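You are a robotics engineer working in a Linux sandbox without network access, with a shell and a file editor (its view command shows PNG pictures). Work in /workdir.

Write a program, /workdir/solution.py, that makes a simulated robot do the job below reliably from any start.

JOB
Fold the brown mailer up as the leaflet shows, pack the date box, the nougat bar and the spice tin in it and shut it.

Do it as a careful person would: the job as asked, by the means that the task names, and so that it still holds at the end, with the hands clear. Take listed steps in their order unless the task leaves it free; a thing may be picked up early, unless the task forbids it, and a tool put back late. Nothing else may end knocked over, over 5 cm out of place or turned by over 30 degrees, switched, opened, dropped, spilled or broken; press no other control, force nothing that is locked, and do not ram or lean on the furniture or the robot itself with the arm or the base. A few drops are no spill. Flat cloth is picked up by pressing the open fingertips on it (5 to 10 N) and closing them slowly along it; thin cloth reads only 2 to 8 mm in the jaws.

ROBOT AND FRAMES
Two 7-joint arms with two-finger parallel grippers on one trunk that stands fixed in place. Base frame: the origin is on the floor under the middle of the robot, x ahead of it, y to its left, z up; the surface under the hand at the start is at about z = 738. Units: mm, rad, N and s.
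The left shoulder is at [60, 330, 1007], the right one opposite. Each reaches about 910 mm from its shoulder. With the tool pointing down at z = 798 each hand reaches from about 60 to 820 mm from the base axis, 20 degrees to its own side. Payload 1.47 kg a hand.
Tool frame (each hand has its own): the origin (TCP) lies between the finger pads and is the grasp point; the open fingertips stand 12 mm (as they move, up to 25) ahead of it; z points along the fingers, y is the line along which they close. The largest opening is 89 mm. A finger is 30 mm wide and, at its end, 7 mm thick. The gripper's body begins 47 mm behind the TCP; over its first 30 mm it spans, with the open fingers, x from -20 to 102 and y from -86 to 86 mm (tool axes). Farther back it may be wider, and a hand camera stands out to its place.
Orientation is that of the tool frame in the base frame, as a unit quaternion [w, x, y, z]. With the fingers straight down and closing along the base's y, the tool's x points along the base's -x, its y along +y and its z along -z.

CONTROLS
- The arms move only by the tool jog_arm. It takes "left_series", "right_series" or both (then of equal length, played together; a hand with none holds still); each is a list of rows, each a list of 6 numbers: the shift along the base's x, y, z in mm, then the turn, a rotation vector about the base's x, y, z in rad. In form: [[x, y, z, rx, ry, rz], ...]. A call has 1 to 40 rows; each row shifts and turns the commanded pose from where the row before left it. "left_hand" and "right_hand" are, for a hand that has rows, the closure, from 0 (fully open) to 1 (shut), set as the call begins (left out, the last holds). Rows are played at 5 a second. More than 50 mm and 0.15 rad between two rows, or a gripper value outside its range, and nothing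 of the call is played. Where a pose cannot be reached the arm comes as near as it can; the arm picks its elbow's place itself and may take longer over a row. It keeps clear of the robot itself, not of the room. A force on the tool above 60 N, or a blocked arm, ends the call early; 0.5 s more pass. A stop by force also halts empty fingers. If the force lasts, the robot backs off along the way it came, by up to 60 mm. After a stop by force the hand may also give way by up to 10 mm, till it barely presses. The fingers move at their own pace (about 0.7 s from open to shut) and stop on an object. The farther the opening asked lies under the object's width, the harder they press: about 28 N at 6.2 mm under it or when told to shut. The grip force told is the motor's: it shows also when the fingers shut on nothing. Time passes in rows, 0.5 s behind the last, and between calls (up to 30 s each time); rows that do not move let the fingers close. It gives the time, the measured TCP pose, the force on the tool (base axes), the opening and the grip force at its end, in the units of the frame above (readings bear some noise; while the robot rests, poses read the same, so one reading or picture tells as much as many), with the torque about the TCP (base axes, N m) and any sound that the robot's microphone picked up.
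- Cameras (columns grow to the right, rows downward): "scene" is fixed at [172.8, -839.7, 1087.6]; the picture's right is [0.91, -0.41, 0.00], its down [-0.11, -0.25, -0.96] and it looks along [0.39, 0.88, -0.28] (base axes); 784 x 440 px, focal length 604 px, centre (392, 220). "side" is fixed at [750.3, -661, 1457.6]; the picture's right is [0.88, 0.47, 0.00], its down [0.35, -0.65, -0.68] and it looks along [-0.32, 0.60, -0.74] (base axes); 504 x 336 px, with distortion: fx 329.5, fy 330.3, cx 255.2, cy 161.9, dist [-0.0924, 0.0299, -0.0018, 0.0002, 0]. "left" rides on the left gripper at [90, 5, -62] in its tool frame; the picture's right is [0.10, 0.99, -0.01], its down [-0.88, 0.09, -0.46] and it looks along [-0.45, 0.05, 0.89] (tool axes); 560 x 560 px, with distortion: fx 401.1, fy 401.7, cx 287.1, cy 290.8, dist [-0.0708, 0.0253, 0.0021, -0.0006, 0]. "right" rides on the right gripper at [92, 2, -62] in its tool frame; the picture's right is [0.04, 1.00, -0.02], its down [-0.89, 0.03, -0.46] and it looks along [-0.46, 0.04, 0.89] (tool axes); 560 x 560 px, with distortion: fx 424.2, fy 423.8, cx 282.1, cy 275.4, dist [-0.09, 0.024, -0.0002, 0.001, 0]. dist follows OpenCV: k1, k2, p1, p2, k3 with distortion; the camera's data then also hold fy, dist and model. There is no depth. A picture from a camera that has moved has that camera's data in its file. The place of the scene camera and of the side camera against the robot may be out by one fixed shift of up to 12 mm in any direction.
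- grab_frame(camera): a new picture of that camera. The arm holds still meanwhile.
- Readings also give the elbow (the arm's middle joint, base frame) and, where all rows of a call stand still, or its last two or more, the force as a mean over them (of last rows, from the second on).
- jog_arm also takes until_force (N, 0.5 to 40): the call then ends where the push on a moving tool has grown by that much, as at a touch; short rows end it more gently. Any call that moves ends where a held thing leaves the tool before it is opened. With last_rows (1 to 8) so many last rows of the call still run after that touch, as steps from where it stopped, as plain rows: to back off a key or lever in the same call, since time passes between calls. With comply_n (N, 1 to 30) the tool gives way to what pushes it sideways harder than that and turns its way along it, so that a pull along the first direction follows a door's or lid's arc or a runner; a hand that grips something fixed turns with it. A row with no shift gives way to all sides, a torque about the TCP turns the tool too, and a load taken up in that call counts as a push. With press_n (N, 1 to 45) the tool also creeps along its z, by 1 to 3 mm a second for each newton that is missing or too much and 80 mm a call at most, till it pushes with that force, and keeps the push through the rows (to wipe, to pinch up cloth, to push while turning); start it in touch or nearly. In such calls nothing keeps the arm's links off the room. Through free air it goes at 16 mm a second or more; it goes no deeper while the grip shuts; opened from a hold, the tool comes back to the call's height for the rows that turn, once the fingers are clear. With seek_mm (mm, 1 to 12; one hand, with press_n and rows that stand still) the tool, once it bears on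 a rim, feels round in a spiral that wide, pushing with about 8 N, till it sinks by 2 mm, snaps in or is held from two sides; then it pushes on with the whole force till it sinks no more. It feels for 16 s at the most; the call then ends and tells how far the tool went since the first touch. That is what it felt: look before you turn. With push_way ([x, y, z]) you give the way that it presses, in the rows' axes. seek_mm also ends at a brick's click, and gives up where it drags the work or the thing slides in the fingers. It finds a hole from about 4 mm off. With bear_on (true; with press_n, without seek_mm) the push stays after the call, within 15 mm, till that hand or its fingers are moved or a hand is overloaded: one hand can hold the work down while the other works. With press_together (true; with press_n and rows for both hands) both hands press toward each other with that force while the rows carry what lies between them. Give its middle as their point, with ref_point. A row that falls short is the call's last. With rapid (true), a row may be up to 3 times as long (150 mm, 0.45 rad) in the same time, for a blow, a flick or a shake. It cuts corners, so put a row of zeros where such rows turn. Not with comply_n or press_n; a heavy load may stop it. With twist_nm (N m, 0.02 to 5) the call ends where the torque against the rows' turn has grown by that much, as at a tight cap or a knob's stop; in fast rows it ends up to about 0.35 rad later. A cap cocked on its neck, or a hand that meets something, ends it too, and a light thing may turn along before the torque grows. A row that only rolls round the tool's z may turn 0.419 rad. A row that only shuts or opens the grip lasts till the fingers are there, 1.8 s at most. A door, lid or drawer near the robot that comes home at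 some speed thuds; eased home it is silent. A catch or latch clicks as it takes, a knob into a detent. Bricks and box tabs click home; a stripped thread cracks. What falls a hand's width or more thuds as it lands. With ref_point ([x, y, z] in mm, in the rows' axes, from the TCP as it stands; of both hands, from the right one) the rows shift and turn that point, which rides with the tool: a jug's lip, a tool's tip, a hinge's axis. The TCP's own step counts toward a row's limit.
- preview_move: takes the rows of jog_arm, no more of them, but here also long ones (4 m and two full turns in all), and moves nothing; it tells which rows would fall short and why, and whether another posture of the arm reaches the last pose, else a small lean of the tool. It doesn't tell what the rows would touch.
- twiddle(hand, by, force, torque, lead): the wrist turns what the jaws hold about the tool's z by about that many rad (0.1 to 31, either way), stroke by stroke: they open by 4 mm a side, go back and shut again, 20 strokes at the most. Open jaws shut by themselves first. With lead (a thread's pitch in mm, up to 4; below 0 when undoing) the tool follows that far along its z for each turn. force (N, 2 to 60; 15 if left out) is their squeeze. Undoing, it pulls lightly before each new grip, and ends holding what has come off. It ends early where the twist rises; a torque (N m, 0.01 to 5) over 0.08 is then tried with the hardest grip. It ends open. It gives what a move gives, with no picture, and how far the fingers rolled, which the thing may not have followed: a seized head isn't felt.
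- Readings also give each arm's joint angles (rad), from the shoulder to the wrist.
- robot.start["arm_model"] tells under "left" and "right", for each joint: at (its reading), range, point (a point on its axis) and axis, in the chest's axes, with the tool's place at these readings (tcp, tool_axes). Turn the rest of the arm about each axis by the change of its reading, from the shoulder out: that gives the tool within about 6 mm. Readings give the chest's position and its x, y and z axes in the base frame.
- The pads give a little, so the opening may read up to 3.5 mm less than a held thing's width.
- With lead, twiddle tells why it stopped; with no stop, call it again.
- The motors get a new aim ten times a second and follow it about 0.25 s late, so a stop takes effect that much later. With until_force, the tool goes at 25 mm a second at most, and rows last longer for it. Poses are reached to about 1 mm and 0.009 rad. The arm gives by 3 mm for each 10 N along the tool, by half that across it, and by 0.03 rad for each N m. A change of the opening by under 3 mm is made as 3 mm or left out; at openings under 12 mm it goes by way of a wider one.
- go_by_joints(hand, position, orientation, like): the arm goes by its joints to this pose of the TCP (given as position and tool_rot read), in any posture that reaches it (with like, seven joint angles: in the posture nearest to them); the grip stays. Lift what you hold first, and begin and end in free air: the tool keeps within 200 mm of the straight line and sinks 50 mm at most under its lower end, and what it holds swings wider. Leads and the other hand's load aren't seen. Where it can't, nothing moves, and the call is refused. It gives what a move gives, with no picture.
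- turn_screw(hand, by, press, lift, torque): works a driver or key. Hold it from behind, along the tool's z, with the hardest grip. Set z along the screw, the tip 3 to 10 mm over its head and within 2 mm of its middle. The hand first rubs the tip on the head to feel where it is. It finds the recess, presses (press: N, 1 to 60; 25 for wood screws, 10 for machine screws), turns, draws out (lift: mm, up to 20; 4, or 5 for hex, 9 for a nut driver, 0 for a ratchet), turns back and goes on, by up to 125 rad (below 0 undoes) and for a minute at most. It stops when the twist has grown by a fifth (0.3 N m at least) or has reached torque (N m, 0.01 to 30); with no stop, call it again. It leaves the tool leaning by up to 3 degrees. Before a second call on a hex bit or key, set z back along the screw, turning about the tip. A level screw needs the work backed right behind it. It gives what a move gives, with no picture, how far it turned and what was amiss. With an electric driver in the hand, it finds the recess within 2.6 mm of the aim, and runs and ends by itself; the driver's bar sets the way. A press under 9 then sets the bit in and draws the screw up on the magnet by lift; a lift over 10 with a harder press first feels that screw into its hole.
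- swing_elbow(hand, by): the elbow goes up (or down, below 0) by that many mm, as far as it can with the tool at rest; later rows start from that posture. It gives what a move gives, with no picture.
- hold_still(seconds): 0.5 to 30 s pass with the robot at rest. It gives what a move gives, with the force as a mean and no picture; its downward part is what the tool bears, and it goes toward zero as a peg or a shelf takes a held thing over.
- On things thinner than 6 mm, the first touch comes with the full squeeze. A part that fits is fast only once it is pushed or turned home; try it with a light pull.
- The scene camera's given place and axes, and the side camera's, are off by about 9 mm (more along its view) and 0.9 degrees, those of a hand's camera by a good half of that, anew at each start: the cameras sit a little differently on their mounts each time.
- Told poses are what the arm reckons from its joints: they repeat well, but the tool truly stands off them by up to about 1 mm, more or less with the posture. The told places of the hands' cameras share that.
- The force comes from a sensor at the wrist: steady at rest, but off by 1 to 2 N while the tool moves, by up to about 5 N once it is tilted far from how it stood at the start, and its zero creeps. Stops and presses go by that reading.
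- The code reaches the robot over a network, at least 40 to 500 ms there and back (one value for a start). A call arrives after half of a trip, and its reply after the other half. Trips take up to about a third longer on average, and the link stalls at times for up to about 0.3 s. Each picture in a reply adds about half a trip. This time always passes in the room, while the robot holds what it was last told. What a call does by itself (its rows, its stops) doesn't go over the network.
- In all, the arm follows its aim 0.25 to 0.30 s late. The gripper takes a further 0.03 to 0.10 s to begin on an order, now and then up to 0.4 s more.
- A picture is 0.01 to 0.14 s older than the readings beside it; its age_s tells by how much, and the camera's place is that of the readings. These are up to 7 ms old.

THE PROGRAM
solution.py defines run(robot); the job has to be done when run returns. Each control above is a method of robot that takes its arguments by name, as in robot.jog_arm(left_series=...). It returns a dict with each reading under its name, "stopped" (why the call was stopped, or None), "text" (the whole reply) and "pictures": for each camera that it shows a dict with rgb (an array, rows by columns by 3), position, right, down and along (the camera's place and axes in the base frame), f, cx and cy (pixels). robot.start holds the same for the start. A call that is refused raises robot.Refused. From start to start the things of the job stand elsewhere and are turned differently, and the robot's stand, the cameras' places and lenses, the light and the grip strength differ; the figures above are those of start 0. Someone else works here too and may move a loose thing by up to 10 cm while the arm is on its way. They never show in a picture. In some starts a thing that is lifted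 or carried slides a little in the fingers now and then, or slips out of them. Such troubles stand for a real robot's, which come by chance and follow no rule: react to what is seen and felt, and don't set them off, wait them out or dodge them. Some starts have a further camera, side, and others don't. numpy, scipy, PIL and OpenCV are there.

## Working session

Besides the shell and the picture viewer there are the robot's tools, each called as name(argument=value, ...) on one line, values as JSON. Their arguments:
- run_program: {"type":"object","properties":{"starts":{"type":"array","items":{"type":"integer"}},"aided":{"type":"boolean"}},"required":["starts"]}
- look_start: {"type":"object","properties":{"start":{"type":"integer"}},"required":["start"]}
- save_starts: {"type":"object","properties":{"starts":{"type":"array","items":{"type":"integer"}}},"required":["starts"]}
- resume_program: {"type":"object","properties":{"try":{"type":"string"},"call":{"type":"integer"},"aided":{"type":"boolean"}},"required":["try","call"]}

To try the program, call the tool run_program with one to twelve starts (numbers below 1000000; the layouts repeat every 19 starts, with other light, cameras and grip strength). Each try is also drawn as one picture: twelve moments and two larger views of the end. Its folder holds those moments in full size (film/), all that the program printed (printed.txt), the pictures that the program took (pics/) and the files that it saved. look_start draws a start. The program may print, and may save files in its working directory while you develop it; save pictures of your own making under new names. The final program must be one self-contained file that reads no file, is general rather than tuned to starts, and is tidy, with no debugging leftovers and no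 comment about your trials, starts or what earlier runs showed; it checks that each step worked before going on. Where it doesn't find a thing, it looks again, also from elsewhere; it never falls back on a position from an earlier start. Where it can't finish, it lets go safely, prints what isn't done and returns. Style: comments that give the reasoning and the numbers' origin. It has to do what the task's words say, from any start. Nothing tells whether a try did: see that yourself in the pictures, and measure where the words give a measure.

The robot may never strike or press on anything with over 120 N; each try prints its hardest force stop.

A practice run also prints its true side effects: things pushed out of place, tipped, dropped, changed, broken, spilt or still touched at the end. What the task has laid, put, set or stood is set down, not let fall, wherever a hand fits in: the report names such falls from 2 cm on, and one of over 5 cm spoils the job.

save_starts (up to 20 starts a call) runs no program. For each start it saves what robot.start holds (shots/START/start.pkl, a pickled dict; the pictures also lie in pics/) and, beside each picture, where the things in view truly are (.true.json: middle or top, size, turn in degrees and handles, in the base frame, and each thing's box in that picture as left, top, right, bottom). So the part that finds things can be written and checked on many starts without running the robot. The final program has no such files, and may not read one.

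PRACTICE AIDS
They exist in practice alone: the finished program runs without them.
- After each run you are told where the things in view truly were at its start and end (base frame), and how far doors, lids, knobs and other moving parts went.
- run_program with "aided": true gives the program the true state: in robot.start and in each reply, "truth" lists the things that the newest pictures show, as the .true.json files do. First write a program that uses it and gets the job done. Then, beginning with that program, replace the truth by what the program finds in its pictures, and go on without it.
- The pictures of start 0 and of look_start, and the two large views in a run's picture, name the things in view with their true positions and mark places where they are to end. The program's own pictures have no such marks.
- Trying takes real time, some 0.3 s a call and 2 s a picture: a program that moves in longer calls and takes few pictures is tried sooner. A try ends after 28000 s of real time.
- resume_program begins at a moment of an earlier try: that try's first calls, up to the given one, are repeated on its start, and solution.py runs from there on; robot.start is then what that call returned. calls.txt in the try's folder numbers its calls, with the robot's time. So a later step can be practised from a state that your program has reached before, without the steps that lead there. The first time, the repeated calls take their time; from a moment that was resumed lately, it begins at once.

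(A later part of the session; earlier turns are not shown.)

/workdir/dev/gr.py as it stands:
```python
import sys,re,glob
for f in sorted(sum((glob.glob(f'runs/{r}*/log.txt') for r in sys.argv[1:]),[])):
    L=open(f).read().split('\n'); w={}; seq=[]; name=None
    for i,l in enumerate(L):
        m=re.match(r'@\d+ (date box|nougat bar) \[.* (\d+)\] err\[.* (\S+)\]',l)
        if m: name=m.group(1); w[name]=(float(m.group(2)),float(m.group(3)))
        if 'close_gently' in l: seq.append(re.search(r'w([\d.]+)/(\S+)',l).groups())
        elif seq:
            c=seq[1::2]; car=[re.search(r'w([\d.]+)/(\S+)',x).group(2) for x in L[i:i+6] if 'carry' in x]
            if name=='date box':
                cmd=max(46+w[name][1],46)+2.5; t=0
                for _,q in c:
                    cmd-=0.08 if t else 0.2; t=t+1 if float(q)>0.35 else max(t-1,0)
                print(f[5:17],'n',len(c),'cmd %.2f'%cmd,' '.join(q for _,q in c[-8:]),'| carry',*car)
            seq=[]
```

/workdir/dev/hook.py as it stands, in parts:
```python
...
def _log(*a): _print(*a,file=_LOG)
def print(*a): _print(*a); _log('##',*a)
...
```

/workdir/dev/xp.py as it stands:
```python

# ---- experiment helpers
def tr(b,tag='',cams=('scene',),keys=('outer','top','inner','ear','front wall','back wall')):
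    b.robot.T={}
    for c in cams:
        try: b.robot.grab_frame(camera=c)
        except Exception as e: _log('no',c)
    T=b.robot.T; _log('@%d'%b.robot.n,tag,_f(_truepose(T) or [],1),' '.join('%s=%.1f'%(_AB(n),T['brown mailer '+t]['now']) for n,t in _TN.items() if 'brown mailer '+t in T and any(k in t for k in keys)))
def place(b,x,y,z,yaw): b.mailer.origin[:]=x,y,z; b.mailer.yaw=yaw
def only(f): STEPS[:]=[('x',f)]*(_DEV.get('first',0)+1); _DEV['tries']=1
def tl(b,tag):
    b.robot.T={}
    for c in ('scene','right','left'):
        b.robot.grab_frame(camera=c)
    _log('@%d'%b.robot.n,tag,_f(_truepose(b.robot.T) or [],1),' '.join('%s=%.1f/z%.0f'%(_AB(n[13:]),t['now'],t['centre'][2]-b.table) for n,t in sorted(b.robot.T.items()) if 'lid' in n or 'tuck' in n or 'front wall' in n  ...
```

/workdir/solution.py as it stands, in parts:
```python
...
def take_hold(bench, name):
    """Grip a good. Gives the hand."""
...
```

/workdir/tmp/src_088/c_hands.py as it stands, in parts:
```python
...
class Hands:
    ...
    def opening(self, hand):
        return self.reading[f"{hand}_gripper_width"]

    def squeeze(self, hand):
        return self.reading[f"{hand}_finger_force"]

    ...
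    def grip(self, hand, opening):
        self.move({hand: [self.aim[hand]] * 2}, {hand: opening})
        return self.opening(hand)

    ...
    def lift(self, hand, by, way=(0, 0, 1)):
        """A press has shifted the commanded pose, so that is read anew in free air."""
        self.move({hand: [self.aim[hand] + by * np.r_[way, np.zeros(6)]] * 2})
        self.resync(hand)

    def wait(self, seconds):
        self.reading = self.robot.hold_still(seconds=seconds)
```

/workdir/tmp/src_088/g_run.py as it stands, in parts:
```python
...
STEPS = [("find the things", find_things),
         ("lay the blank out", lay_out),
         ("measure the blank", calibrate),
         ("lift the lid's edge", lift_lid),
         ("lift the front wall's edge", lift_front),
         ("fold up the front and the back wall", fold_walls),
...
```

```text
truly, parts that move: brown mailer front wall turns from 90 (shut) to 0 (open) degrees: 0 at the start, 0 to 0.1 on the way, 0.1 at the end; brown mailer right front ear turns from 90 (shut) to 0 (open) degrees: -0 at the start, -0 to -0 on the way, 0 at the end; brown mailer left front ear turns from 90 (shut) to 0 (open) degrees: -0 at the start, -0 to -0 on the way, 0 at the end; brown mailer right outer wall turns from 90 (shut) to 0 (open) degrees: -0 at the start, -0 to 0.1 on the way, 0.1 at the end; brown mailer left outer wall turns from 90 (shut) to 0 (open) degrees: -0 at the start, -0 to -0 on the way, 0 at the end; brown mailer back wall turns from 90 (shut) to 0 (open) degrees: -0 at the start, -0 to 0.6 on the way, 0.1 at the end; brown mailer right wall top turns from 90 (shut) to 0 (open) degrees: -0 at the start, -0 to -0 on the way, -0 at the end; brown mailer left wall top turns from 90 (shut) to 0 (open) degrees: 0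 at the start, 0 to 0 on the way, 0 at the end
Setback while trying to lift the lid's edge: the back crease isn't bent far enough
Setback while trying to lift the lid's edge: the back crease isn't bent far enough
Setback while trying to lift the lid's edge: the back crease isn't bent far enough
Setback while trying to lift the lid's edge: the back crease isn't bent far enough
Not done: lift the lid's edge; lift the front wall's edge; fold up the front and the back wall; fold in the right ears; fold in the left ears; raise the left outer wall; fold the right side wall; fold the left side wall; fold the tuck flap and the left wing; fold the right wing and lean the lid back; pack the date box; pack the nougat bar; pack the spice tin; shut the lid

start 106: the program ran to its end; ended at 1419 s after 667 calls; force stops 0; side effects: none; picture: runs/088_start106/film.png
truly, at the start (base frame, mm): brown mailer middle [479.0, 86.0, 740.0], turned -98.0 degrees; date box middle [677.0, 269.0, 747.0], turned -31.0 degrees; brown mailer inside top [483.0, 85.0, 741.0], turned -98.0 degrees; nougat bar middle [535.0, -165.0, 747.0], turned -145.0 degrees; spice tin middle [422.0, -286.0, 747.0], turned -60.0 degrees; brown mailer right inner wall middle [455.0, -97.0, 740.0], turned to 0.0 degrees (shut 90.0, open 0.0); brown mailer left front ear middle [411.0, 208.0, 740.0], turned to -0.0 degrees (shut 90.0, open 0.0); brown mailer right lid wing middle [635.0, -37.0, 740.0], turned to 0.0 degrees (shut 90.0, open 0.0); brown mailer right back ear middle [548.0, -37.0, 740.0], turned to 0.0 degrees (shut 90.0, open 0.0); brown mailer right wall top middle [459.0, -65.0, 740.0], turned to 0.0 degrees (shut 90.0, open 0.0); brown mailer left outer wall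 middle [495.0, 205.0, 740.0], turned to -0.0 degrees (shut 90.0, open 0.0); brown mailer left wall top middle [500.0, 237.0, 740.0], turned to 0.0 degrees (shut 90.0, open 0.0); brown mailer left inner wall middle [504.0, 268.0, 740.0], turned to 0.0 degrees (shut 90.0, open 0.0); brown mailer front wall middle [395.0, 97.0, 740.0], turned to 0.0 degrees (shut 90.0, open 0.0); brown mailer right outer wall middle [463.0, -33.0, 740.0], turned to -0.0 degrees (shut 90.0, open 0.0); brown mailer left back ear middle [578.0, 186.0, 740.0], turned to 0.0 degrees (shut 90.0, open 0.0)
truly, at the end (base frame, mm): brown mailer middle [501.0, 9.0, 740.0], turned 90.0 degrees; date box middle [474.0, 10.0, 750.0], turned -90.0 degrees; brown mailer inside top [497.0, 9.0, 741.0], turned 90.0 degrees; nougat bar middle [518.0, 10.0, 750.0], turned -91.0 degrees; spice tin middle [488.0, 7.0, 768.0], turned -59.0 degrees; brown mailer left wall top middle [501.0, -79.0, 798.0], turned to 90.3 degrees (shut 90.0, open 0.0); brown mailer right wall top middle [501.0, 97.0, 798.0], turned to 89.9 degrees (shut 90.0, open 0.0); brown mailer left front ear middle [533.0, -79.0, 768.0], turned to 89.5 degrees (shut 90.0, open 0.0); brown mailer right front ear middle [533.0, 97.0, 768.0], turned to 89.5 degrees (shut 90.0, open 0.0); brown mailer left outer wall middle [501.0, -82.0, 769.0], turned to 89.5 degrees (shut 90.0, open 0.0); brown mailer right outer wall middle [501.0, 100.0, 769.0], turned to 89.5 degrees (shut 90.0, open 0.0); brown mailer left inner wall middle [501.0, -75.0, 769.0], turned to 89.0 degrees (shut 90.0, open 0.0); brown mailer left lid wing middle [501.0, -69.0, 774.0], turned to 93.8 degrees (shut 90.0, open 0.0); brown mailer right inner wall middle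 [501.0, 93.0, 769.0], turned to 89.4 degrees (shut 90.0, open 0.0); brown mailer right lid wing middle [500.0, 87.0, 774.0], turned to 93.0 degrees (shut 90.0, open 0.0); brown mailer left back ear middle [470.0, -79.0, 767.0], turned to 89.5 degrees (shut 90.0, open 0.0)
truly, parts that move: brown mailer right inner wall turns from 90 (shut) to 0 (open) degrees: 0 at the start, 0 to 102.4 on the way, 89.4 at the end; brown mailer left front ear turns from 90 (shut) to 0 (open) degrees: -0 at the start, -0.8 to 155 on the way, 89.5 at the end; brown mailer right lid wing turns from 90 (shut) to 0 (open) degrees: 0 at the start, 0 to 156.7 on the way, 93 at the end; brown mailer right back ear turns from 90 (shut) to 0 (open) degrees: 0 at the start, 0 to 151.9 on the way, 89.5 at the end; brown mailer right wall top turns from 90 (shut) to 0 (open) degrees: 0 at the start, -0.3 to 99 on the way, 89.9 at the end; brown mailer left outer wall turns from 90 (shut) to 0 (open) degrees: -0 at the start, -0 to 90.4 on the way, 89.5 at the end; brown mailer left wall top turns from 90 (shut) to 0 (open) degrees: 0 at the start, -0.3 to 98.4 on the way, 90.3 at the end; brown mailer left inner wall turns from 90 (shut) to 0 (open) degrees: 0 at the start, -0.1 to 107.7 on the way, 89 at the end
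The mailer is folded, packed and shut.

start 110: the program ran to its end; ended at 1558 s after 837 calls; force stops 0; side effects: parcel dates broken; picture: runs/088_start110/film.png
truly, at the start (base frame, mm): brown mailer middle [510.0, -46.0, 748.0], turned -64.0 degrees; date box middle [406.0, 309.0, 756.0], turned -52.0 degrees; brown mailer inside top [513.0, -45.0, 750.0], turned -64.0 degrees; nougat bar middle [736.0, -181.0, 755.0], turned -129.0 degrees; spice tin middle [538.0, -383.0, 756.0], turned -127.0 degrees; brown mailer left inner wall middle [430.0, 119.0, 748.0], turned to 0.0 degrees (shut 90.0, open 0.0); brown mailer left wall top middle [443.0, 91.0, 748.0], turned to 0.0 degrees (shut 90.0, open 0.0); brown mailer left outer wall middle [458.0, 62.0, 748.0], turned to -0.0 degrees (shut 90.0, open 0.0); brown mailer left back ear middle [537.0, 91.0, 748.0], turned to 0.0 degrees (shut 90.0, open 0.0); brown mailer left front ear middle [385.0, 18.0, 748.0], turned to -0.0 degrees (shut 90.0, open 0.0); brown mailer left lid wing middle [619.0, 118.0, 748.0], turned to 0.0 degrees (shut 90.0, open 0.0); brown mailer back wall middle [587.0, -9.0, 748.0], turned to -0.0 degrees (shut 90.0, open 0.0); brown mailer front wall middle [433.0, -83.0, 748.0], turned to 0.0 degrees (shut 90.0, open 0.0); brown mailer right front ear middle [483.0, -184.0, 748.0], turned to -0.0 degrees (shut 90.0, open 0.0); brown mailer lid middle [662.0, 27.0, 748.0], turned to -0.0 degrees (shut 90.0, open 0.0); brown mailer right wall top middle [576.0, -184.0, 748.0], turned to 0.0 degrees (shut 90.0, open 0.0)
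truly, at the end (base frame, mm): brown mailer middle [504.0, 19.0, 748.0], turned 91.0 degrees; date box middle [474.0, 20.0, 759.0], turned -89.0 degrees; brown mailer inside top [500.0, 19.0, 750.0], turned 91.0 degrees; nougat bar middle [523.0, 21.0, 758.0], turned -89.0 degrees; spice tin middle [493.0, 18.0, 777.0], turned -125.0 degrees; brown mailer left wall top middle [506.0, -69.0, 806.0], turned to 92.6 degrees (shut 90.0, open 0.0); brown mailer right wall top middle [502.0, 107.0, 806.0], turned to 88.1 degrees (shut 90.0, open 0.0); brown mailer left front ear middle [538.0, -68.0, 776.0], turned to 89.5 degrees (shut 90.0, open 0.0); brown mailer right front ear middle [533.0, 107.0, 776.0], turned to 89.5 degrees (shut 90.0, open 0.0); brown mailer left outer wall middle [506.0, -72.0, 777.0], turned to 89.5 degrees (shut 90.0, open 0.0); brown mailer right outer wall middle [501.0, 110.0, 777.0], turned to 89.5 degrees (shut 90.0, open 0.0); brown mailer left lid wing middle [505.0, -61.0, 783.0], turned to 89.6 degrees (shut 90.0, open 0.0); brown mailer left inner wall middle [506.0, -65.0, 777.0], turned to 86.7 degrees (shut 90.0, open 0.0); brown mailer right inner wall middle [502.0, 103.0, 778.0], turned to 91.2 degrees (shut 90.0, open 0.0); brown mailer right lid wing middle [501.0, 98.0, 783.0], turned to 90.4 degrees (shut 90.0, open 0.0); brown mailer left back ear middle [475.0, -69.0, 775.0], turned to 89.5 degrees (shut 90.0, open 0.0)
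truly, parts that move: brown mailer left inner wall turns from 90 (shut) to 0 (open) degrees: 0 at the start, 0 to 107.7 on the way, 86.7 at the end; brown mailer left wall top turns from 90 (shut) to 0 (open) degrees: 0 at the start, -0.3 to 98.7 on the way, 92.6 at the end; brown mailer left outer wall turns from 90 (shut) to 0 (open) degrees: -0 at the start, -0 to 90 on the way, 89.5 at the end; brown mailer left back ear turns from 90 (shut) to 0 (open) degrees: 0 at the start, 0 to 151.3 on the way, 89.5 at the end; brown mailer left front ear turns from 90 (shut) to 0 (open) degrees: -0 at the start, -0.7 to 154 on the way, 89.5 at the end; brown mailer left lid wing turns from 90 (shut) to 0 (open) degrees: 0 at the start, -0.2 to 151.3 on the way, 89.6 at the end; brown mailer back wall turns from 90 (shut) to 0 (open) degrees: -0 at the start, -0 to 132.3 on the way, 89.7 at the end; brown mailer front wall turns from 90 (shut) to 0 (open) degrees: 0 at the start, 0 to 123.2 on the way, 89.3 at the end
Setback while trying to lay the blank out: the grip is too slack for carrying
The mailer is folded, packed and shut.
```

```bash
cd /workdir; dev/sm 088 150 | grep -E '##|^088|start' | head -70
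```

```text
--- /workdir/runs/088_start102/log.txt
## The mailer is folded, packed and shut.
## end t1418 real 1588 cpu 36
--- /workdir/runs/088_start103/log.txt
## Setback while trying to lift the lid's edge: the back crease isn't bent far enough
## Setback while trying to lift the lid's edge: the back crease isn't bent far enough
## Setback while trying to lift the lid's edge: the back crease isn't bent far enough
## Setback while trying to lift the lid's edge: the back crease isn't bent far enough
## Not done: lift the lid's edge; lift the front wall's edge; fold up the front and the back wall; fold in the right ears; fold in the left ears; rais
## end t514 real 545 cpu 19
--- /workdir/runs/088_start105/log.txt
## Setback while trying to lift the lid's edge: the back crease isn't bent far enough
## Setback while trying to lift the lid's edge: the back crease isn't bent far enough
## Setback while trying to lift the lid's edge: the back crease isn't bent far enough
## Setback while trying to lift the lid's edge: the back crease isn't bent far enough
## Not done: lift the lid's edge; lift the front wall's edge; fold up the front and the back wall; fold in the right ears; fold in the left ears; rais
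## end t543 real 551 cpu 20
--- /workdir/runs/088_start106/log.txt
## The mailer is folded, packed and shut.
## end t1419 real 1604 cpu 33
--- /workdir/runs/088_start109/log.txt
## Setback while trying to lift the lid's edge: the back crease isn't bent far enough
## Setback while trying to lift the lid's edge: the back crease isn't bent far enough
## Setback while trying to lift the lid's edge: the back crease isn't bent far enough
## Setback while trying to lift the lid's edge: the back crease isn't bent far enough
## Not done: lift the lid's edge; lift the front wall's edge; fold up the front and the back wall; fold in the right ears; fold in the left ears; rais
## end t535 real 548 cpu 24
--- /workdir/runs/088_start110/log.txt
## Setback while trying to lay the blank out: the grip is too slack for carrying
## The mailer is folded, packed and shut.
## end t1558 real 1690 cpu 38
--- /workdir/runs/088_start113/log.txt
## Setback while trying to lift the lid's edge: the back crease isn't bent far enough
## Setback while trying to lift the lid's edge: the back crease isn't bent far enough
## Setback while trying to lift the lid's edge: the back crease isn't bent far enough
## Setback while trying to lift the lid's edge: the back crease isn't bent far enough
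## Not done: lift the lid's edge; lift the front wall's edge; fold up the front and the back wall; fold in the right ears; fold in the left ears; rais
## end t594 real 601 cpu 21
--- /workdir/runs/088_start115/log.txt
## The mailer is folded, packed and shut.
## end t1796 real 1923 cpu 38
--- /workdir/runs/088_start116/log.txt
## The mailer is folded, packed and shut.
## end t1369 real 1537 cpu 32
--- /workdir/runs/088_start117/log.txt
## The mailer is folded, packed and shut.
## end t1400 real 1538 cpu 31
```

```bash
cd /workdir
for s in 113 103 105; do echo "== $s"; awk '/^== 3 .*try 0/,/^== 3 .*try 1/' runs/088_start$s/log.txt | grep -E "pry_lid|bear_down" | sed -E 's/^ *([0-9]+) [^ ]+ t[0-9]+ /\1 /; s/w[0-9.]+\/[0-9.]+//g' | cut -c1-150; done; for s in 115 116 102 117 106 110; do echo -n "$s: "; awk '/^== 3 /,/^== 4 /' runs/088_start$s/log.txt | grep -E "^@|touch" | sed -E 's/.*touch/touch/; s/.*sh\[[^]]*\]//' | tr '\n' ' '; echo; done
```

```text
== 113
150 L[18.9 5.5 7.5]F[-4 -1 26] 
153 L[19.4 5.5 7.3]F[-4 1 30] R[-98.7 242.3 7.9]F[0 -0 0] 
154 L[19.4 5.5 7.3]F[-4 1 31] R[-99.1 242.0 -6.3]F[0 -0 -0] 
155 L[21.2 6.8 6.8]F[-0 4 33] R[-79.7 245.9 -6.1]F[-6 -3 2] 
156 L[21.5 6.8 6.8]F[0 4 33] R[-141.4 219.5 78.9]F[0 0 -0] 
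167 R[-14.9 3.6 7.9]F[5 -1 26] 
170 L[98.9 243.3 7.4]F[0 0 -0] R[-16.1 3.6 7.7]F[4 1 30] 
171 L[99.0 243.3 -6.5]F[-0 -0 -1] R[-16.1 3.6 7.7]F[4 1 30] 
172 L[79.3 247.4 -7.0]F[5 -2 0] R[-18.3 5.9 6.6]F[1 4 33] 
173 L[142.6 219.9 78.4]F[-0 -0 0] R[-18.5 5.9 6.6]F[1 4 32] 
== 103
75 L[18.7 8.2 8.2]F[-4 1 26] 
78 L[18.8 8.7 7.8]F[-4 2 32] R[-99.6 244.2 7.6]F[0 0 -0] 
79 L[18.8 8.7 7.8]F[-4 2 32] R[-98.9 244.2 -0.0]F[-0 0 0] stopped in row 5 (right hand): touch
80 L[21.4 8.9 7.3]F[0 3 33] R[-79.2 246.4 0.1]F[-6 -2 4] 
81 L[21.7 8.2 7.0]F[-0 2 32] R[-144.4 218.4 93.2]F[0 0 -0] 
92 R[-16.8 3.4 7.0]F[3 1 27] 
95 L[98.7 242.3 7.6]F[-0 0 -0] R[-17.1 3.3 6.8]F[4 2 30] 
96 L[98.6 242.7 0.4]F[0 -0 1] R[-17.1 3.3 6.8]F[3 2 30] stopped in row 5 (left hand): touch
97 L[79.4 246.1 0.3]F[6 -3 4] R[-19.8 3.8 6.5]F[-1 2 33] 
98 L[145.2 218.7 93.1]F[-0 -0 0] R[-19.8 3.4 6.5]F[-1 2 33] 
== 105
123 L[17.4 3.6 7.4]F[-4 0 27] 
126 L[17.8 4.4 6.9]F[-4 2 30] R[-97.3 244.2 8.8]F[0 0 0] 
127 L[17.8 4.4 6.9]F[-5 2 30] R[-96.8 245.3 -0.2]F[-0 0 0] stopped in row 5 (right hand): touch
128 L[19.4 5.3 6.2]F[-1 3 32] R[-81.6 245.6 -0.2]F[-10 -2 6] 
129 L[19.5 5.2 6.1]F[-1 3 33] R[-145.4 219.2 92.5]F[-0 0 0] 
140 R[-16.8 4.7 7.0]F[4 1 27] 
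143 L[98.5 243.6 8.5]F[-0 0 0] R[-16.6 5.1 6.6]F[4 2 30] 
144 L[98.1 243.3 -0.0]F[0 0 0] R[-16.6 5.1 6.6]F[4 2 30] stopped in row 5 (left hand): touch
145 L[81.3 246.1 -0.1]F[9 -3 6] R[-18.3 5.8 6.1]F[1 3 34] 
146 L[144.8 218.7 92.7]F[-0 0 0] R[-18.4 5.7 6.1]F[1 3 33] 
115:      B=18 
116:      B=17 
102:      B=18 
117:      B=16 
106:     touch        B=18 
110:            B=17 
```

```bash
cd /workdir && sed -n 1,141p src/e_goods.py; python dev/gr.py 088 | cut -c1-260 | head -20
```

```text
# ---------------------------------------------------------------------------------------------
# Handling the goods

GRIP_Z = 8.0     # fingertips above a good's foot: any deeper and they don't fit into the box
CARRY_Z = 95.0   # a good that is carried at this height clears the box's rim by 26 mm
REACH = 625.0    # the largest stretch that is asked of an arm


def outline(good, margin=0.0):
    """Points all round a good's footprint."""
    x, y = np.clip(np.multiply(cos_sin(np.arange(0, 360, 22.5)), np.sqrt(2)), -1, 1)
    local = np.c_[x * (good.length / 2 + margin), y * (good.width / 2 + margin)]
    return good.centre + local @ rotation((0, 0, good.yaw))[:2, :2].T


def choose_grip(bench, name):
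    """The hand and the pose that take a good across its width. The hand leans along the good
    only as far as its reach demands, and keeps camera and knuckles over bare table if it can."""
    good = bench.goods[name]
    ways = np.arange(0, 360, 30) if name == "spice tin" else good.yaw + np.array([0, 180])
    options = []
    for way in ways:
        along, across = np.array(cos_sin(way)), np.array(cos_sin(way + 90))
        knuckle = np.outer(good.width / 2 + np.arange(14, 50, 5), across)
        room = np.r_[np.outer(range(70, 150, 10), along), knuckle, -knuckle]
        crowded = np.sum(~bench.bare(good.centre + room))
        # Beyond 20 degrees toward the camera, the camera would touch the table.
        for hand, lean in product(HANDS, range(-45, 21, 5)):
            middle = bearing(hand, good.centre)
            turn = nearest(way, middle)
            grip = pose(*good.centre, bench.table + GRIP_Z + abs(lean) / 8, turn, lean * along,
                        good.width)
            if (abs(turn - middle) <= 150 and SIDE[hand] * good.centre[1] > -100
                    and max(stretch(hand, grip), stretch(hand, raised(grip, 110))) <= REACH):
                options.append((3 * abs(lean) + 1.5 * crowded + abs(turn - middle) / 40
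                                + stretch(hand, grip) / 50, hand, grip))
    if not options:
        raise Setback(f"the {name} is out of reach")
    return min(options, key=lambda option: option[0])[1:]


def holds(bench, hand):
    """The jaws are never told to shut fully on a good, so any force means that it is there."""
    return bench.hands.squeeze(hand) > 0.35


def close_gently(bench, hand, name):
    """A carton can crack when the jaws are asked for a millimetre less than its width, so they
    creep up on it and stop some 0.5 mm past the first touch. They make no step under 3 mm, and
    therefore open again before each one."""
    opening = max(bench.goods[name].width, GOODS[name][1]) + 2.5
    least, touches = opening - 12, 0
    while touches < 5 + bench.tries or bench.hands.squeeze(hand) < 0.9:
        opening -= 0.08 if touches else 0.2
        if opening < least:
            raise Setback(f"the {name} isn't between the fingers")
        bench.hands.grip(hand, opening + 3.2)
        bench.hands.grip(hand, opening)
        touches = touches + 1 if holds(bench, hand) else max(touches - 1, 0)


def look_closely(bench, hand, name, above):
    """A lamp's glare can hide a good from one place; 50 mm to the side, it has moved off."""
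    sideways = np.r_[50 * tool_frame(above)[1][:2, 1], np.zeros(7)]
    for place in (above, raised(above, 40) + sideways, raised(above, 40) - sideways):
        good = find_good(name, bench.view({hand: place}), bench.table)
        if good is not None:
            return good
    return None


def take_hold(bench, name):
    """Grip a good. Gives the hand."""
    hand = None
    for _ in range(4):
        if hand:
            bench.go(hand, raised(bench.hands.aim[hand], 60))
        hand, grip = choose_grip(bench, name)
        # Someone may move it while the arm is on its way, so the last look is from just above.
        for height in (110, 40):
            before = bench.goods[name]
            good = look_closely(bench, hand, name, raised(grip, height))
            if good is None:
                bench.survey()
                hand = None
                break
            bench.goods[name] = good
            shift = good.centre - before.centre
            turn = 0 if name == "spice tin" else nearest(good.yaw - before.yaw, 0, 180)
            if np.linalg.norm(shift) > 25 or abs(turn) > 12:
                break
            grip = grip + np.r_[shift, 0, turn, np.zeros(5)]
        else:
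            break
    else:
        raise Setback(f"the {name} isn't where it was seen")
    bench.go(hand, raised(grip, 35))
    if bench.go(hand, grip, good.width + 26, until_force=4) and bench.where(hand)[2] > 15:
        raise Setback(f"a finger met something above the {name}")
    if name == "spice tin":
        bench.hands.grip(hand, good.width - 6)
    else:
        close_gently(bench, hand, name)
    return hand


def carry(bench, hand, path, speed):
    bench.go(hand, path, speed=speed)
    if not holds(bench, hand):
        raise Setback("the good slipped out of the fingers")


def put_down(bench, hand, place, highest, play=9.0):
    """Lower the held good to the pose place until it bears. If that is no more than highest
    above place, the jaws open by play and leave it, slowly so as to take nothing along."""
    bench.go(hand, raised(place, -2), until_force=4)
    if bench.hands.measured(hand)[2] > place[2] + highest:
        raise Setback("the good met something on its way down")
    bench.hands.grip(hand, bench.hands.opening(hand) + play)
    bench.go(hand, raised(bench.hands.aim[hand], 24), speed=12)


@contextmanager
def picked_up(bench, name):
    """Gives the hand that holds a good 30 mm above the table. After a setback, whatever may
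    still be in that hand is set down where it came from."""
    hand = take_hold(bench, name)
    grip = bench.hands.aim[hand]
    try:
        carry(bench, hand, raised(grip, 30), 40)
        if bench.hands.squeeze(hand) < 0.9 and not bench.tries:   # the date box weighs 0.8 N
            raise Setback("the grip is too slack for carrying")
        yield hand
    except Setback:
        here = bench.hands.aim[hand]
        if np.linalg.norm((here - grip)[:2]) > 10:
            bench.go(hand, [raised(p, bench.table + CARRY_Z - p[2]) for p in (here, grip)])
        put_down(bench, hand, grip, CARRY_Z)
        raise
Traceback (most recent call last):
  File "/workdir/dev/gr.py", line 9, in <module>
    c=seq[1::2]; car=[re.search(r'w([\d.]+)/(\S+)',x).group(2) for x in L[i:i+6] if 'carry' in x]
                      ^^^^^^^^^^^^^^^^^^^^^^^^^^^^^^^^^^^^^
AttributeError: 'NoneType' object has no attribute 'group'
```

```bash
cd /workdir && cat dev/gr.py; grep -n -E "^==|##|^@.*(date|nougat|spice)" runs/088_start110/log.txt | cut -c1-130 | sed -n 1,45p
```

```text
import sys,re,glob
for f in sorted(sum((glob.glob(f'runs/{r}*/log.txt') for r in sys.argv[1:]),[])):
    L=open(f).read().split('\n'); w={}; seq=[]; name=None
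    for i,l in enumerate(L):
        m=re.match(r'@\d+ (date box|nougat bar) \[.* (\d+)\] err\[.* (\S+)\]',l)
        if m: name=m.group(1); w[name]=(float(m.group(2)),float(m.group(3)))
        if 'close_gently' in l: seq.append(re.search(r'w([\d.]+)/(\S+)',l).groups())
        elif seq:
            c=seq[1::2]; car=[re.search(r'w([\d.]+)/(\S+)',x).group(2) for x in L[i:i+6] if 'carry' in x]
            if name=='date box':
                cmd=max(46+w[name][1],46)+2.5; t=0
                for _,q in c:
                    cmd-=0.08 if t else 0.2; t=t+1 if float(q)>0.35 else max(t-1,0)
                print(f[5:17],'n',len(c),'cmd %.2f'%cmd,' '.join(q for _,q in c[-8:]),'| carry',*car)
            seq=[]
1:== 0 find the things (try 0) call 0 t0
6:@8 date box [402 300 127 118 50] 
7:@8 nougat bar [744 -176 51 98 32] 
8:@8 spice tin [536 -373 134 57 57] 
18:== 1 lay the blank out (try 0) call 21 t42
21:@27 date box [405 307 128 115 46] 
22:@27 nougat bar [737 -183 52 94 31] 
23:@27 spice tin [538 -383 136 54 54] 
27:@30 date box [407 308 128 115 47] 
29:@32 date box [407 308 128 114 46] 
82:## Setback while trying to lay the blank out: the grip is too slack for carrying
86:== 1 lay the blank out (try 1) call 87 t124
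89:@93 date box [406 307 126 116 48] 
90:@93 nougat bar [737 -183 51 94 31] 
91:@93 spice tin [538 -384 46 54 54] 
95:@96 date box [405 307 128 115 47] 
97:@98 date box [405 307 128 115 47] 
168:@172 date box [415 320 46 116 49] 
169:@172 nougat bar [737 -183 51 94 31] 
170:@172 spice tin [538 -383 46 54 54] 
181:@187 date box [415 320 46 116 49] 
182:@187 nougat bar [737 -183 51 94 31] 
183:@187 spice tin [539 -384 2 56 52] 
194:@202 date box [412 320 45 116 46] 
195:@202 nougat bar [737 -183 51 94 31] 
196:@202 spice tin [538 -384 46 54 54] 
200:@205 nougat bar [736 -181 52 95 33] 
202:@207 nougat bar [736 -181 51 94 33] 
263:@271 date box [412 320 45 115 46] 
264:@271 nougat bar [710 -252 45 95 30] 
265:@271 spice tin [538 -383 136 54 54] 
267:== 2 measure the blank (try 0) call 271 t395
276:== 3 lift the lid's edge (try 0) call 284 t421
312:== 4 lift the front wall's edge (try 0) call 319 t512
329:== 5 fold up the front and the back wall (try 0) call 335 t554
355:== 6 fold in the right ears (try 0) call 360 t654
381:== 7 fold in the left ears (try 0) call 385 t729
407:== 8 raise the left outer wall (try 0) call 410 t807
437:== 9 fold the right side wall (try 0) call 439 t863
496:== 10 fold the left side wall (try 0) call 497 t956
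524:== 11 fold the tuck flap and the left wing (try 0) call 524 t1013
560:== 12 fold the right wing and lean the lid back (try 0) call 559 t1104
597:== 13 pack the date box (try 0) call 595 t1200
599:@597 date box [413 321 45 116 47] 
601:@599 date box [413 321 45 116 47] 
```

```bash
cd /workdir && cat > dev/gr.py <<'E'
import sys,re,glob
for f in sorted(sum((glob.glob(f'runs/{r}*/log.txt') for r in sys.argv[1:]),[])):
    L=open(f).read().split('\n'); seq=[]; name=None
    for i,l in enumerate(L):
        m=re.match(r'@\d+ (date box|nougat bar) \[',l)
        if m: name=m.group(1)
        if 'close_gently' in l: seq.append(re.search(r'w([\d.]+)/(\S+)',l).groups())
        elif seq:
            c=seq[1::2]; car=[m.group(2) for x in L[i:i+6] if 'carry:' in x and (m:=re.search(r'w([\d.]+)/(\S+)',x))]
            if name=='date box':
                cmd=0; t=0; cs=[]
                for _,q in c:
                    cmd-=0.08 if t else 0.2; t=t+1 if float(q)>0.35 else max(t-1,0); cs.append(cmd)
                free=[float(w)-k for (w,q),k in list(zip(c,cs))[:6]]; o=sum(free)/len(free)
                first=next(k for (w,q),k in zip(c,cs) if float(q)>0.35)
                print(f[5:8],f.split('/')[1][9:].rjust(3),'L%2d'%(int(f.split('/')[1][9:])%19),'touch %.2f past %.2f'%(first+o,first-cmd),' '.join(q for _,q in c[-11:] if float(q)>0.3),'| carry',*car)
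            seq=[]
E
python dev/gr.py 088 077 066 062 058 054| cut -c1-170 | head -70
```

```text
054   4 L 4 touch 45.83 past 0.72 0.7 1.5 0.8 2.2 2.2 | carry 2.2 2.5
054   6 L 6 touch 45.37 past 0.24 1.8 0.6 2.2 1.9 | carry 2.6 3.2
054   6 L 6 touch 46.25 past 0.88 0.5 0.5 2.1 1.2 2.5 2.2 | carry 3.1 2.1
054   7 L 7 touch 46.07 past 1.04 0.7 0.4 1.6 0.6 1.8 2.6 2.7 | carry 2.5 2.9
058  11 L11 touch 45.75 past 0.24 2.2 0.8 2.5 3 | carry 3.1 2.6
058  12 L12 touch 45.30 past 0.32 1.3 1.4 1.3 0.8 1.2 | carry 1.1 1.4
058  12 L12 touch 45.97 past 0.88 0.7 1 1.3 1.2 1.2 0.9 | carry 1.4 1.5
058  14 L14 touch 46.43 past 1.08 0.4 0.8 0.8 2.6 1.7 2.3 | carry 1.9 1.9
058  32 L13 touch 45.42 past 0.24 1.4 0.7 2.4 2.7 | carry 2.6 2.7
058   8 L 8 touch 46.03 past 0.72 0.6 1.6 0.6 2.5 2.8 | carry 2.7 2.8
058   9 L 9 touch 46.50 past 1.12 0.5 1.7 0.9 2.5 2.8 | carry 2.9 2.2
062  13 L13 touch 45.40 past 0.24 2 0.6 2.1 2.1 | carry 2.2 2.1
062  13 L13 touch 46.07 past 1.08 0.8 1.7 0.8 2.5 2 2.4 | carry 2.8 2.1
062  15 L15 touch 45.42 past 0.32 1.6 0.5 2 0.7 1.4 | carry 1.8 2.3
062  15 L15 touch 46.17 past 1.12 0.9 1.3 0.6 2.1 2.5 | carry 2.7 2
062  16 L16 touch 48.45 past 3.08 1.9 0.4 2 0.4 2.8 | carry 2 1.7
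062  16 L16 touch 46.10 past 0.68 0.8 0.6 1.8 0.7 2.3 1 | carry 0.3
062  16 L16 touch 46.33 past 1.16 0.7 0.4 1.9 0.9 2.5 2.5 2.9 | carry 2.4 3.1
062  20 L 1 touch 46.30 past 0.88 0.4 0.4 1.3 0.7 0.5 1.4 | carry 1.7 1.8
062  20 L 1 touch 45.42 past 0.32 1 0.6 1.7 0.4 2.4 | carry 2 1.4
062  21 L 2 touch 45.50 past 0.52 1.8 2.8 2.7 2.6 2 | carry 2.7 2.5
062  24 L 5 touch 46.00 past 0.32 2 0.9 2.4 0.4 2.2 | carry 1.7 2.1
062  24 L 5 touch 46.20 past 0.96 0.7 0.4 1.4 0.5 2.5 0.5 2.2 | carry 1.6 2.4
062  29 L10 touch 46.03 past 0.52 0.8 1.4 0.5 2.2 1.4 | carry 0.8 0.3
062  29 L10 touch 46.25 past 1.40 0.8 1.7 2.2 1.4 1.9 3.2 | carry 2.3 2.5
062  36 L17 touch 46.45 past 1.28 0.4 1.4 1 1.4 0.7 1.9 | carry 2.5 1.8
066  38 L 0 touch 48.33 past 3.44 1.3 1.7 2.2 2.2 2.7 2.3 | carry 1.8 1.7
066  41 L 3 touch 46.10 past 1.20 0.5 2.1 2.7 0.4 2.3 2.9 | carry 2.8 2.5
066  44 L 6 touch 46.40 past 1.44 0.6 0.7 1.2 0.5 1.8 0.4 2 | carry 1.6 1.8
066  44 L 6 touch 47.90 past 2.92 0.6 1.5 1.3 1.5 1.2 1.9 | carry 1.4 1.8
066  46 L 8 touch 46.12 past 1.00 1.3 1.9 0.5 1.9 2.4 2.7 | carry 2.7 2.2
066  49 L11 touch 45.98 past 0.80 0.6 1.6 0.8 1.8 0.4 1.9 | carry 2 2.1
066  50 L12 touch 47.43 past 2.32 1 0.4 1.2 0.7 1.6 2.1 1.5 | carry 1.7 2.4
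066  50 L12 touch 45.83 past 1.08 0.6 1.4 2.1 2.3 2.2 1.5 1.5 | carry 2.1 1.6
066  54 L16 touch 48.66 past 3.36 1.4 1 1.7 1 2 | carry 1.7 1.9
066  54 L16 touch 46.43 past 0.56 1.4 0.7 0.5 1.5 1 0.4 1.2 | carry 1.7 2
077  57 L 0 touch 48.28 past 3.20 1.8 2.3 2.9 2.5 2.7 2.2 | carry 2.2 2.2
077  57 L 0 touch 46.25 past 1.28 0.6 1.9 1.9 2.2 2.6 2.6 2.3 | carry 2.9 2.3
077  62 L 5 touch 46.25 past 1.12 0.6 2.1 0.4 1.9 2.2 0.8 2.3 | carry 1.8 2
077  62 L 5 touch 46.10 past 1.20 0.5 2.5 2.5 2.2 2.3 2.7 | carry 2.9 3
077  66 L 9 touch 45.73 past 1.00 0.6 1.5 0.8 2.2 2.4 2.5 | carry 3.1 2.9
077  67 L10 touch 46.05 past 1.20 1 1.6 1 1.4 0.9 2 | carry 1.8 1.7
077  71 L14 touch 46.27 past 1.20 0.8 1.9 0.7 1.7 0.9 2.6 | carry 1.6 1.7
077  74 L17 touch 45.25 past 0.32 2.3 0.9 1.2 2.3 2.3 | carry 2.6 3.1
088 102 L 7 touch 46.22 past 1.00 0.5 1.9 0.5 2.2 2.6 3.2 | carry 3 2.9
088 106 L11 touch 46.10 past 0.96 0.6 0.4 1.8 0.7 2.1 0.5 2 | carry 2 2
088 110 L15 touch 48.80 past 3.68 0.4 1.3 0.5 1.4 1.5 0.9 | carry 0.6
088 110 L15 touch 47.05 past 2.12 0.6 1.4 0.5 1.6 0.8 1.5 0.7 1.8 | carry 1.5 2.1
088 110 L15 touch 45.85 past 4.76  | carry 1.6 1.7
088 115 L 1 touch 46.17 past 1.16 0.7 2.3 0.4 2.1 2.3 3 2.2 | carry 2.8 2.7
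088 115 L 1 touch 46.03 past 0.80 0.9 2.2 0.6 2.5 0.5 1.9 | carry 2.3 2
088 116 L 2 touch 46.35 past 1.48 1.7 1.6 2.2 2.9 2.5 2.5 | carry 2.7 2.4
088 117 L 3 touch 46.37 past 1.20 0.4 2.1 0.6 1.7 2.6 2.8 | carry 3.2 2.8
```

```bash
cd /workdir && awk '/^== 13 /,/^== 14 /' runs/088_start110/log.txt | grep close_gently | sed -E 's/.*F(\[[^]]*\])w([0-9.]+\/[^ ]+).*/\2/' | paste - - | awk '{printf "%s(%s) ", $2,$1}' | cut -c1-1500; echo; awk '/^== 13 /,/^== 14 /' runs/088_start110/log.txt | grep -v close_gently | cut -c1-140 | head -16; echo;  awk '/^== 1 .*try 1/,/^== 2 /' runs/088_start110/log.txt | grep close_gently | head -64| sed -E 's/.*F(\[[^]]*\])w([0-9.]+\/[^ ]+).*/\2/' | paste - - | awk '{printf "%s ", $2}' | cut -c1-1500
```

```text
49.6/0.1(52.7/0.1) 49.6/0.1(52.7/0.1) 49.6/0(52.7/0) 48.7/0.1(52.7/0.1) 48.7/0.1(51.7/0.1) 48.7/0(51.7/0) 48.7/0(51.7/0) 48.7/0.1(51.7/0) 47.7/0.1(51.7/0) 47.7/0(50.8/0.2) 47.7/0(50.8/0) 47.7/0.1(50.8/0) 47.7/0(50.8/0) 46.8/0.1(50.8/0) 46.8/0.2(49.6/0.1) 46.8/0(49.6/0) 46.8/0(49.6/0.1) 46.8/0.1(49.6/0.1) 46.0/0.2(49.6/0.1) 46.0/0.6(48.7/0) 46.0/0.2(49.1/0) 45.6/1(49.1/0) 46.0/0.2(48.3/0) 46.0/0.2(48.7/0.1) 45.6/1.7(48.7/0) 45.6/0.4(48.3/0.1) 45.1/1.9(48.7/0) 44.3/0.2(48.3/0) 48.3/0(44.3/0.1) 47.7/0.1(44.3/0) 47.7/0(44.3/0.1) 47.7/0(44.3/0) 47.7/0.1(44.3/0.1) 47.7/0(44.3/0) 46.4/0(43.7/0) 46.4/0.1(43.7/0.1) 46.4/0.1(43.7/0.2) 46.4/0.1(43.7/0.1) 46.4/0.1(43.7/0) 45.6/0(42.8/0.8) 46.0/0.1(42.8/0.5) 46.0/0.1(42.8/0.3) 46.0/0.1(42.8/0.1) 46.0/0(42.8/0) 45.1/0.2(42.4/1) 45.6/0(42.8/0.7) 45.1/0.1(42.4/2.2) 45.6/0.1(42.4/1.1) (42.4/2.3) 

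== 13 pack the date box (try 0) call 595 t1200
 596 look_closely:812 t1202 L[300.8 95.5 129.0]F[-0 0 -0]w88.8/0.1 
@597 date box [413 321 45 116 47] 
 598 look_closely:812 t1204 L[301.9 94.2 58.7]F[-0 0 -1]w88.8/0.1 
@599 date box [413 321 45 116 47] 
 600 take_hold:843 t1205 L[302.4 94.4 54.1]F[-0 1 -0]w88.8/0 
 601 take_hold:844 t1207 L[302.1 94.6 13.7]F[-1 0 -0]w73.5/0 
 699 carry:854 t1312 L[302.3 95.3 36.7]F[-1 1 -2]w42.4/1.6 
 700 put_in:1616/look t1316 R[-208.1 -0.1 256.4]F[-1 0 -0]w88.8/0.2 
@701 look [503.3 18.4 746.9 89.5]  sh[0.88 0.88] F=89 B=89 L=-38 T=56 LW=92 RW=94
 702 carry:854 t1320 L[1.0 -15.0 93.5]F[-0 0 -2]w42.4/1.7 
 703 put_in:1619/look t1322 R[-207.4 -0.4 256.4]F[-1 0 -0]w88.8/0 
@704 look [503.8 18.3 746.9 89.3]  sh[0.66 0.66] F=89 B=89 L=-38 T=56 LW=92 RW=94
 706 put_in:1621 t1324 L[2.1 -2.3 39.5]F[-0 0 -2]w42.4/1.2 
 707 put_down:862 t1326 L[2.1 -3.5 10.1]F[-0 1 -0]w42.4/2.4 stopped in row 2 (left hand): touch
 708 put_down:865/grip t1328 L[2.0 -3.5 10.6]F[-0 1 -0]w46.4/0.1 

49.6/0 49.6/0 49.6/0.1 48.7/0.1 48.7/0.1 48.7/0.1 48.7/0.1 48.7/0.1 47.7/0.2 47.7/0.2 47.7/0 47.7/0.2 47.7/0.2 46.8/0.4 46.8/0.1 46.8/0.1 46.8/0 46.8/0.1 46.0/0.2 46.0/0.6 46.0/0.3 46.0/0.1 45.6/1.4 45.6/0.5 46.0/0.1 45.6/1.6 45.6/0.8 45.1/1.5 45.6/0.7 45.1/1.8 34.9/0.1 34.9/0.2 
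```

```bash
cd /workdir
cat > tmp/x1.py <<'E'
def cg(b,hand,name):
    H=b.hands
    for cmd in np.arange(45.9,44.75,-0.1):
        out=[]
        for re_ in (3.3,3.3,3.3,6,6,6,4.5):
            H.grip(hand,cmd+re_); w=H.grip(hand,cmd); out.append('%.1f/%.1f'%(w,H.squeeze(hand)))
        H.wait(2); out.append('-> %.1f/%.1f'%(H.opening(hand),H.squeeze(hand)))
        _log('RES %.2f'%cmd,*out)
    H.grip(hand,60); H.lift(hand,100); raise _Stop
close_gently=cg
def x(b):
    take_hold(b,'date box')
STEPS[1]=('x',x)
E
cat dev/xp.py tmp/x1.py > tmp/x.py; dev/mk first=1 last=1 tries=1 run=088_start110 extra=tmp/x.py
```

```text
resume at call 21
```

resume_program(try="088_start110", call=21, aided=true)

```text
start 110: the program ran to its end; ended at 279 s after 188 calls; force stops 0; side effects: none; picture: runs/089_start110/film.png
truly, at the start (base frame, mm): brown mailer middle [510.0, -46.0, 748.0], turned -64.0 degrees; date box middle [406.0, 309.0, 756.0], turned -52.0 degrees; brown mailer inside top [513.0, -45.0, 750.0], turned -64.0 degrees; nougat bar middle [736.0, -181.0, 755.0], turned -129.0 degrees; spice tin middle [538.0, -383.0, 756.0], turned -127.0 degrees; brown mailer left inner wall middle [430.0, 119.0, 748.0], turned to 0.0 degrees (shut 90.0, open 0.0); brown mailer left wall top middle [443.0, 91.0, 748.0], turned to 0.0 degrees (shut 90.0, open 0.0); brown mailer left outer wall middle [458.0, 62.0, 748.0], turned to -0.0 degrees (shut 90.0, open 0.0); brown mailer left back ear middle [537.0, 91.0, 748.0], turned to 0.0 degrees (shut 90.0, open 0.0); brown mailer left front ear middle [385.0, 18.0, 748.0], turned to -0.0 degrees (shut 90.0, open 0.0); brown mailer left lid wing middle [619.0, 118.0, 748.0], turned to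 0.0 degrees (shut 90.0, open 0.0); brown mailer back wall middle [587.0, -9.0, 748.0], turned to -0.0 degrees (shut 90.0, open 0.0); brown mailer front wall middle [433.0, -83.0, 748.0], turned to 0.0 degrees (shut 90.0, open 0.0); brown mailer right front ear middle [483.0, -184.0, 748.0], turned to -0.0 degrees (shut 90.0, open 0.0); brown mailer lid middle [662.0, 27.0, 748.0], turned to -0.0 degrees (shut 90.0, open 0.0); brown mailer right wall top middle [576.0, -184.0, 748.0], turned to 0.0 degrees (shut 90.0, open 0.0)
truly, at the end (base frame, mm): brown mailer middle [510.0, -46.0, 748.0], turned -64.0 degrees; date box middle [407.0, 309.0, 756.0], turned -52.0 degrees; brown mailer inside top [514.0, -44.0, 750.0], turned -64.0 degrees; nougat bar middle [736.0, -181.0, 755.0], turned -129.0 degrees; spice tin middle [538.0, -383.0, 756.0], turned -127.0 degrees; brown mailer right front ear middle [483.0, -184.0, 748.0], turned to 0.0 degrees (shut 90.0, open 0.0); brown mailer right outer wall middle [562.0, -154.0, 748.0], turned to 0.0 degrees (shut 90.0, open 0.0); brown mailer right wall top middle [576.0, -183.0, 748.0], turned to -0.0 degrees (shut 90.0, open 0.0); brown mailer left inner wall middle [430.0, 120.0, 748.0], turned to -0.0 degrees (shut 90.0, open 0.0); brown mailer front wall middle [433.0, -83.0, 748.0], turned to 0.0 degrees (shut 90.0, open 0.0); brown mailer right inner wall middle [590.0, -212.0, 748.0], turned to -0.0 degrees (shut 90.0, open 0.0); brown mailer left wall top middle [444.0, 91.0, 748.0], turned to -0.0 degrees (shut 90.0, open 0.0); brown mailer right back ear middle [634.0, -111.0, 748.0], turned to 0.0 degrees (shut 90.0, open 0.0); brown mailer left outer wall middle [458.0, 62.0, 748.0], turned to 0.0 degrees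 (shut 90.0, open 0.0); brown mailer back wall middle [587.0, -9.0, 748.0], turned to -0.0 degrees (shut 90.0, open 0.0); brown mailer left back ear middle [537.0, 92.0, 748.0], turned to 0.0 degrees (shut 90.0, open 0.0)
truly, parts that move: brown mailer left inner wall turns from 90 (shut) to 0 (open) degrees: 0 at the start, 0 to 0 on the way, -0 at the end; brown mailer left wall top turns from 90 (shut) to 0 (open) degrees: 0 at the start, 0 to 0 on the way, -0 at the end; brown mailer left outer wall turns from 90 (shut) to 0 (open) degrees: -0 at the start, -0 to -0 on the way, 0 at the end; brown mailer left back ear turns from 90 (shut) to 0 (open) degrees: 0 at the start, 0 to 0 on the way, 0 at the end; brown mailer left front ear turns from 90 (shut) to 0 (open) degrees: -0 at the start, -0 to -0 on the way, 0 at the end; brown mailer left lid wing turns from 90 (shut) to 0 (open) degrees: 0 at the start, 0 to 0 on the way, 0 at the end; brown mailer back wall turns from 90 (shut) to 0 (open) degrees: -0 at the start, -0 to -0 on the way, -0 at the end; brown mailer front wall turns from 90 (shut) to 0 (open) degrees: 0 at the start, 0 to 0 on the way, 0 at the end
```

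```bash
cd /workdir && grep -E "RES|##|OOR|@" $(ls -d runs/* | tail -1)/log.txt | cut -c1-170 | head -34
```

```text
@23 date box [407 308 128 115 47] err[0.9 -0.8 -0.0 -0.0 1.3]
@25 date box [407 308 128 115 47] err[1.1 -0.7 0.1 -0.2 0.6]
RES 45.90 46.0/0.8 46.0/0.0 46.0/0.1 46.0/0.1 46.0/0.1 46.0/0.0 46.0/0.1 -> 46.0/0.0
RES 45.80 46.0/0.1 46.0/0.0 46.0/0.1 46.0/0.1 46.0/0.0 46.0/0.1 46.0/0.1 -> 46.0/0.0
RES 45.70 46.0/0.0 46.0/0.0 46.0/0.0 46.0/0.0 46.0/0.0 46.0/0.1 46.0/0.0 -> 46.0/0.1
RES 45.60 46.0/0.1 46.0/0.1 46.0/0.1 46.0/0.0 46.0/0.0 46.0/0.1 46.0/0.1 -> 46.0/0.0
RES 45.50 46.0/0.1 46.0/0.0 46.0/0.0 46.0/0.0 46.0/0.1 46.0/0.0 46.0/0.1 -> 46.0/0.0
RES 45.40 45.6/1.2 45.6/0.7 46.0/0.2 46.0/0.1 46.0/0.8 45.6/0.8 45.6/0.6 -> 45.6/0.5
RES 45.30 46.0/0.4 46.0/0.4 45.6/1.3 45.6/0.8 46.0/0.5 46.0/0.1 45.6/0.7 -> 45.6/1.1
RES 45.20 45.6/0.7 46.0/0.4 45.1/1.2 45.6/0.5 46.0/0.4 45.1/1.1 45.6/0.0 -> 45.6/0.4
RES 45.10 46.0/0.5 45.1/1.8 45.6/0.2 46.0/0.8 45.1/1.4 45.6/0.6 46.0/0.2 -> 46.0/0.7
RES 45.00 45.1/1.3 45.6/1.0 45.1/2.3 45.6/0.9 45.1/1.7 45.6/1.0 45.6/0.2 -> 46.0/0.8
RES 44.90 45.1/1.0 45.6/0.6 45.1/1.5 45.6/0.9 45.1/1.9 45.6/0.7 45.1/1.8 -> 45.1/2.0
RES 44.80 45.6/0.6 45.1/1.7 45.6/1.3 45.1/1.9 45.6/1.1 45.1/1.4 45.6/0.8 -> 45.6/1.2
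## dev stop
## end t279 real 162 cpu 1
```

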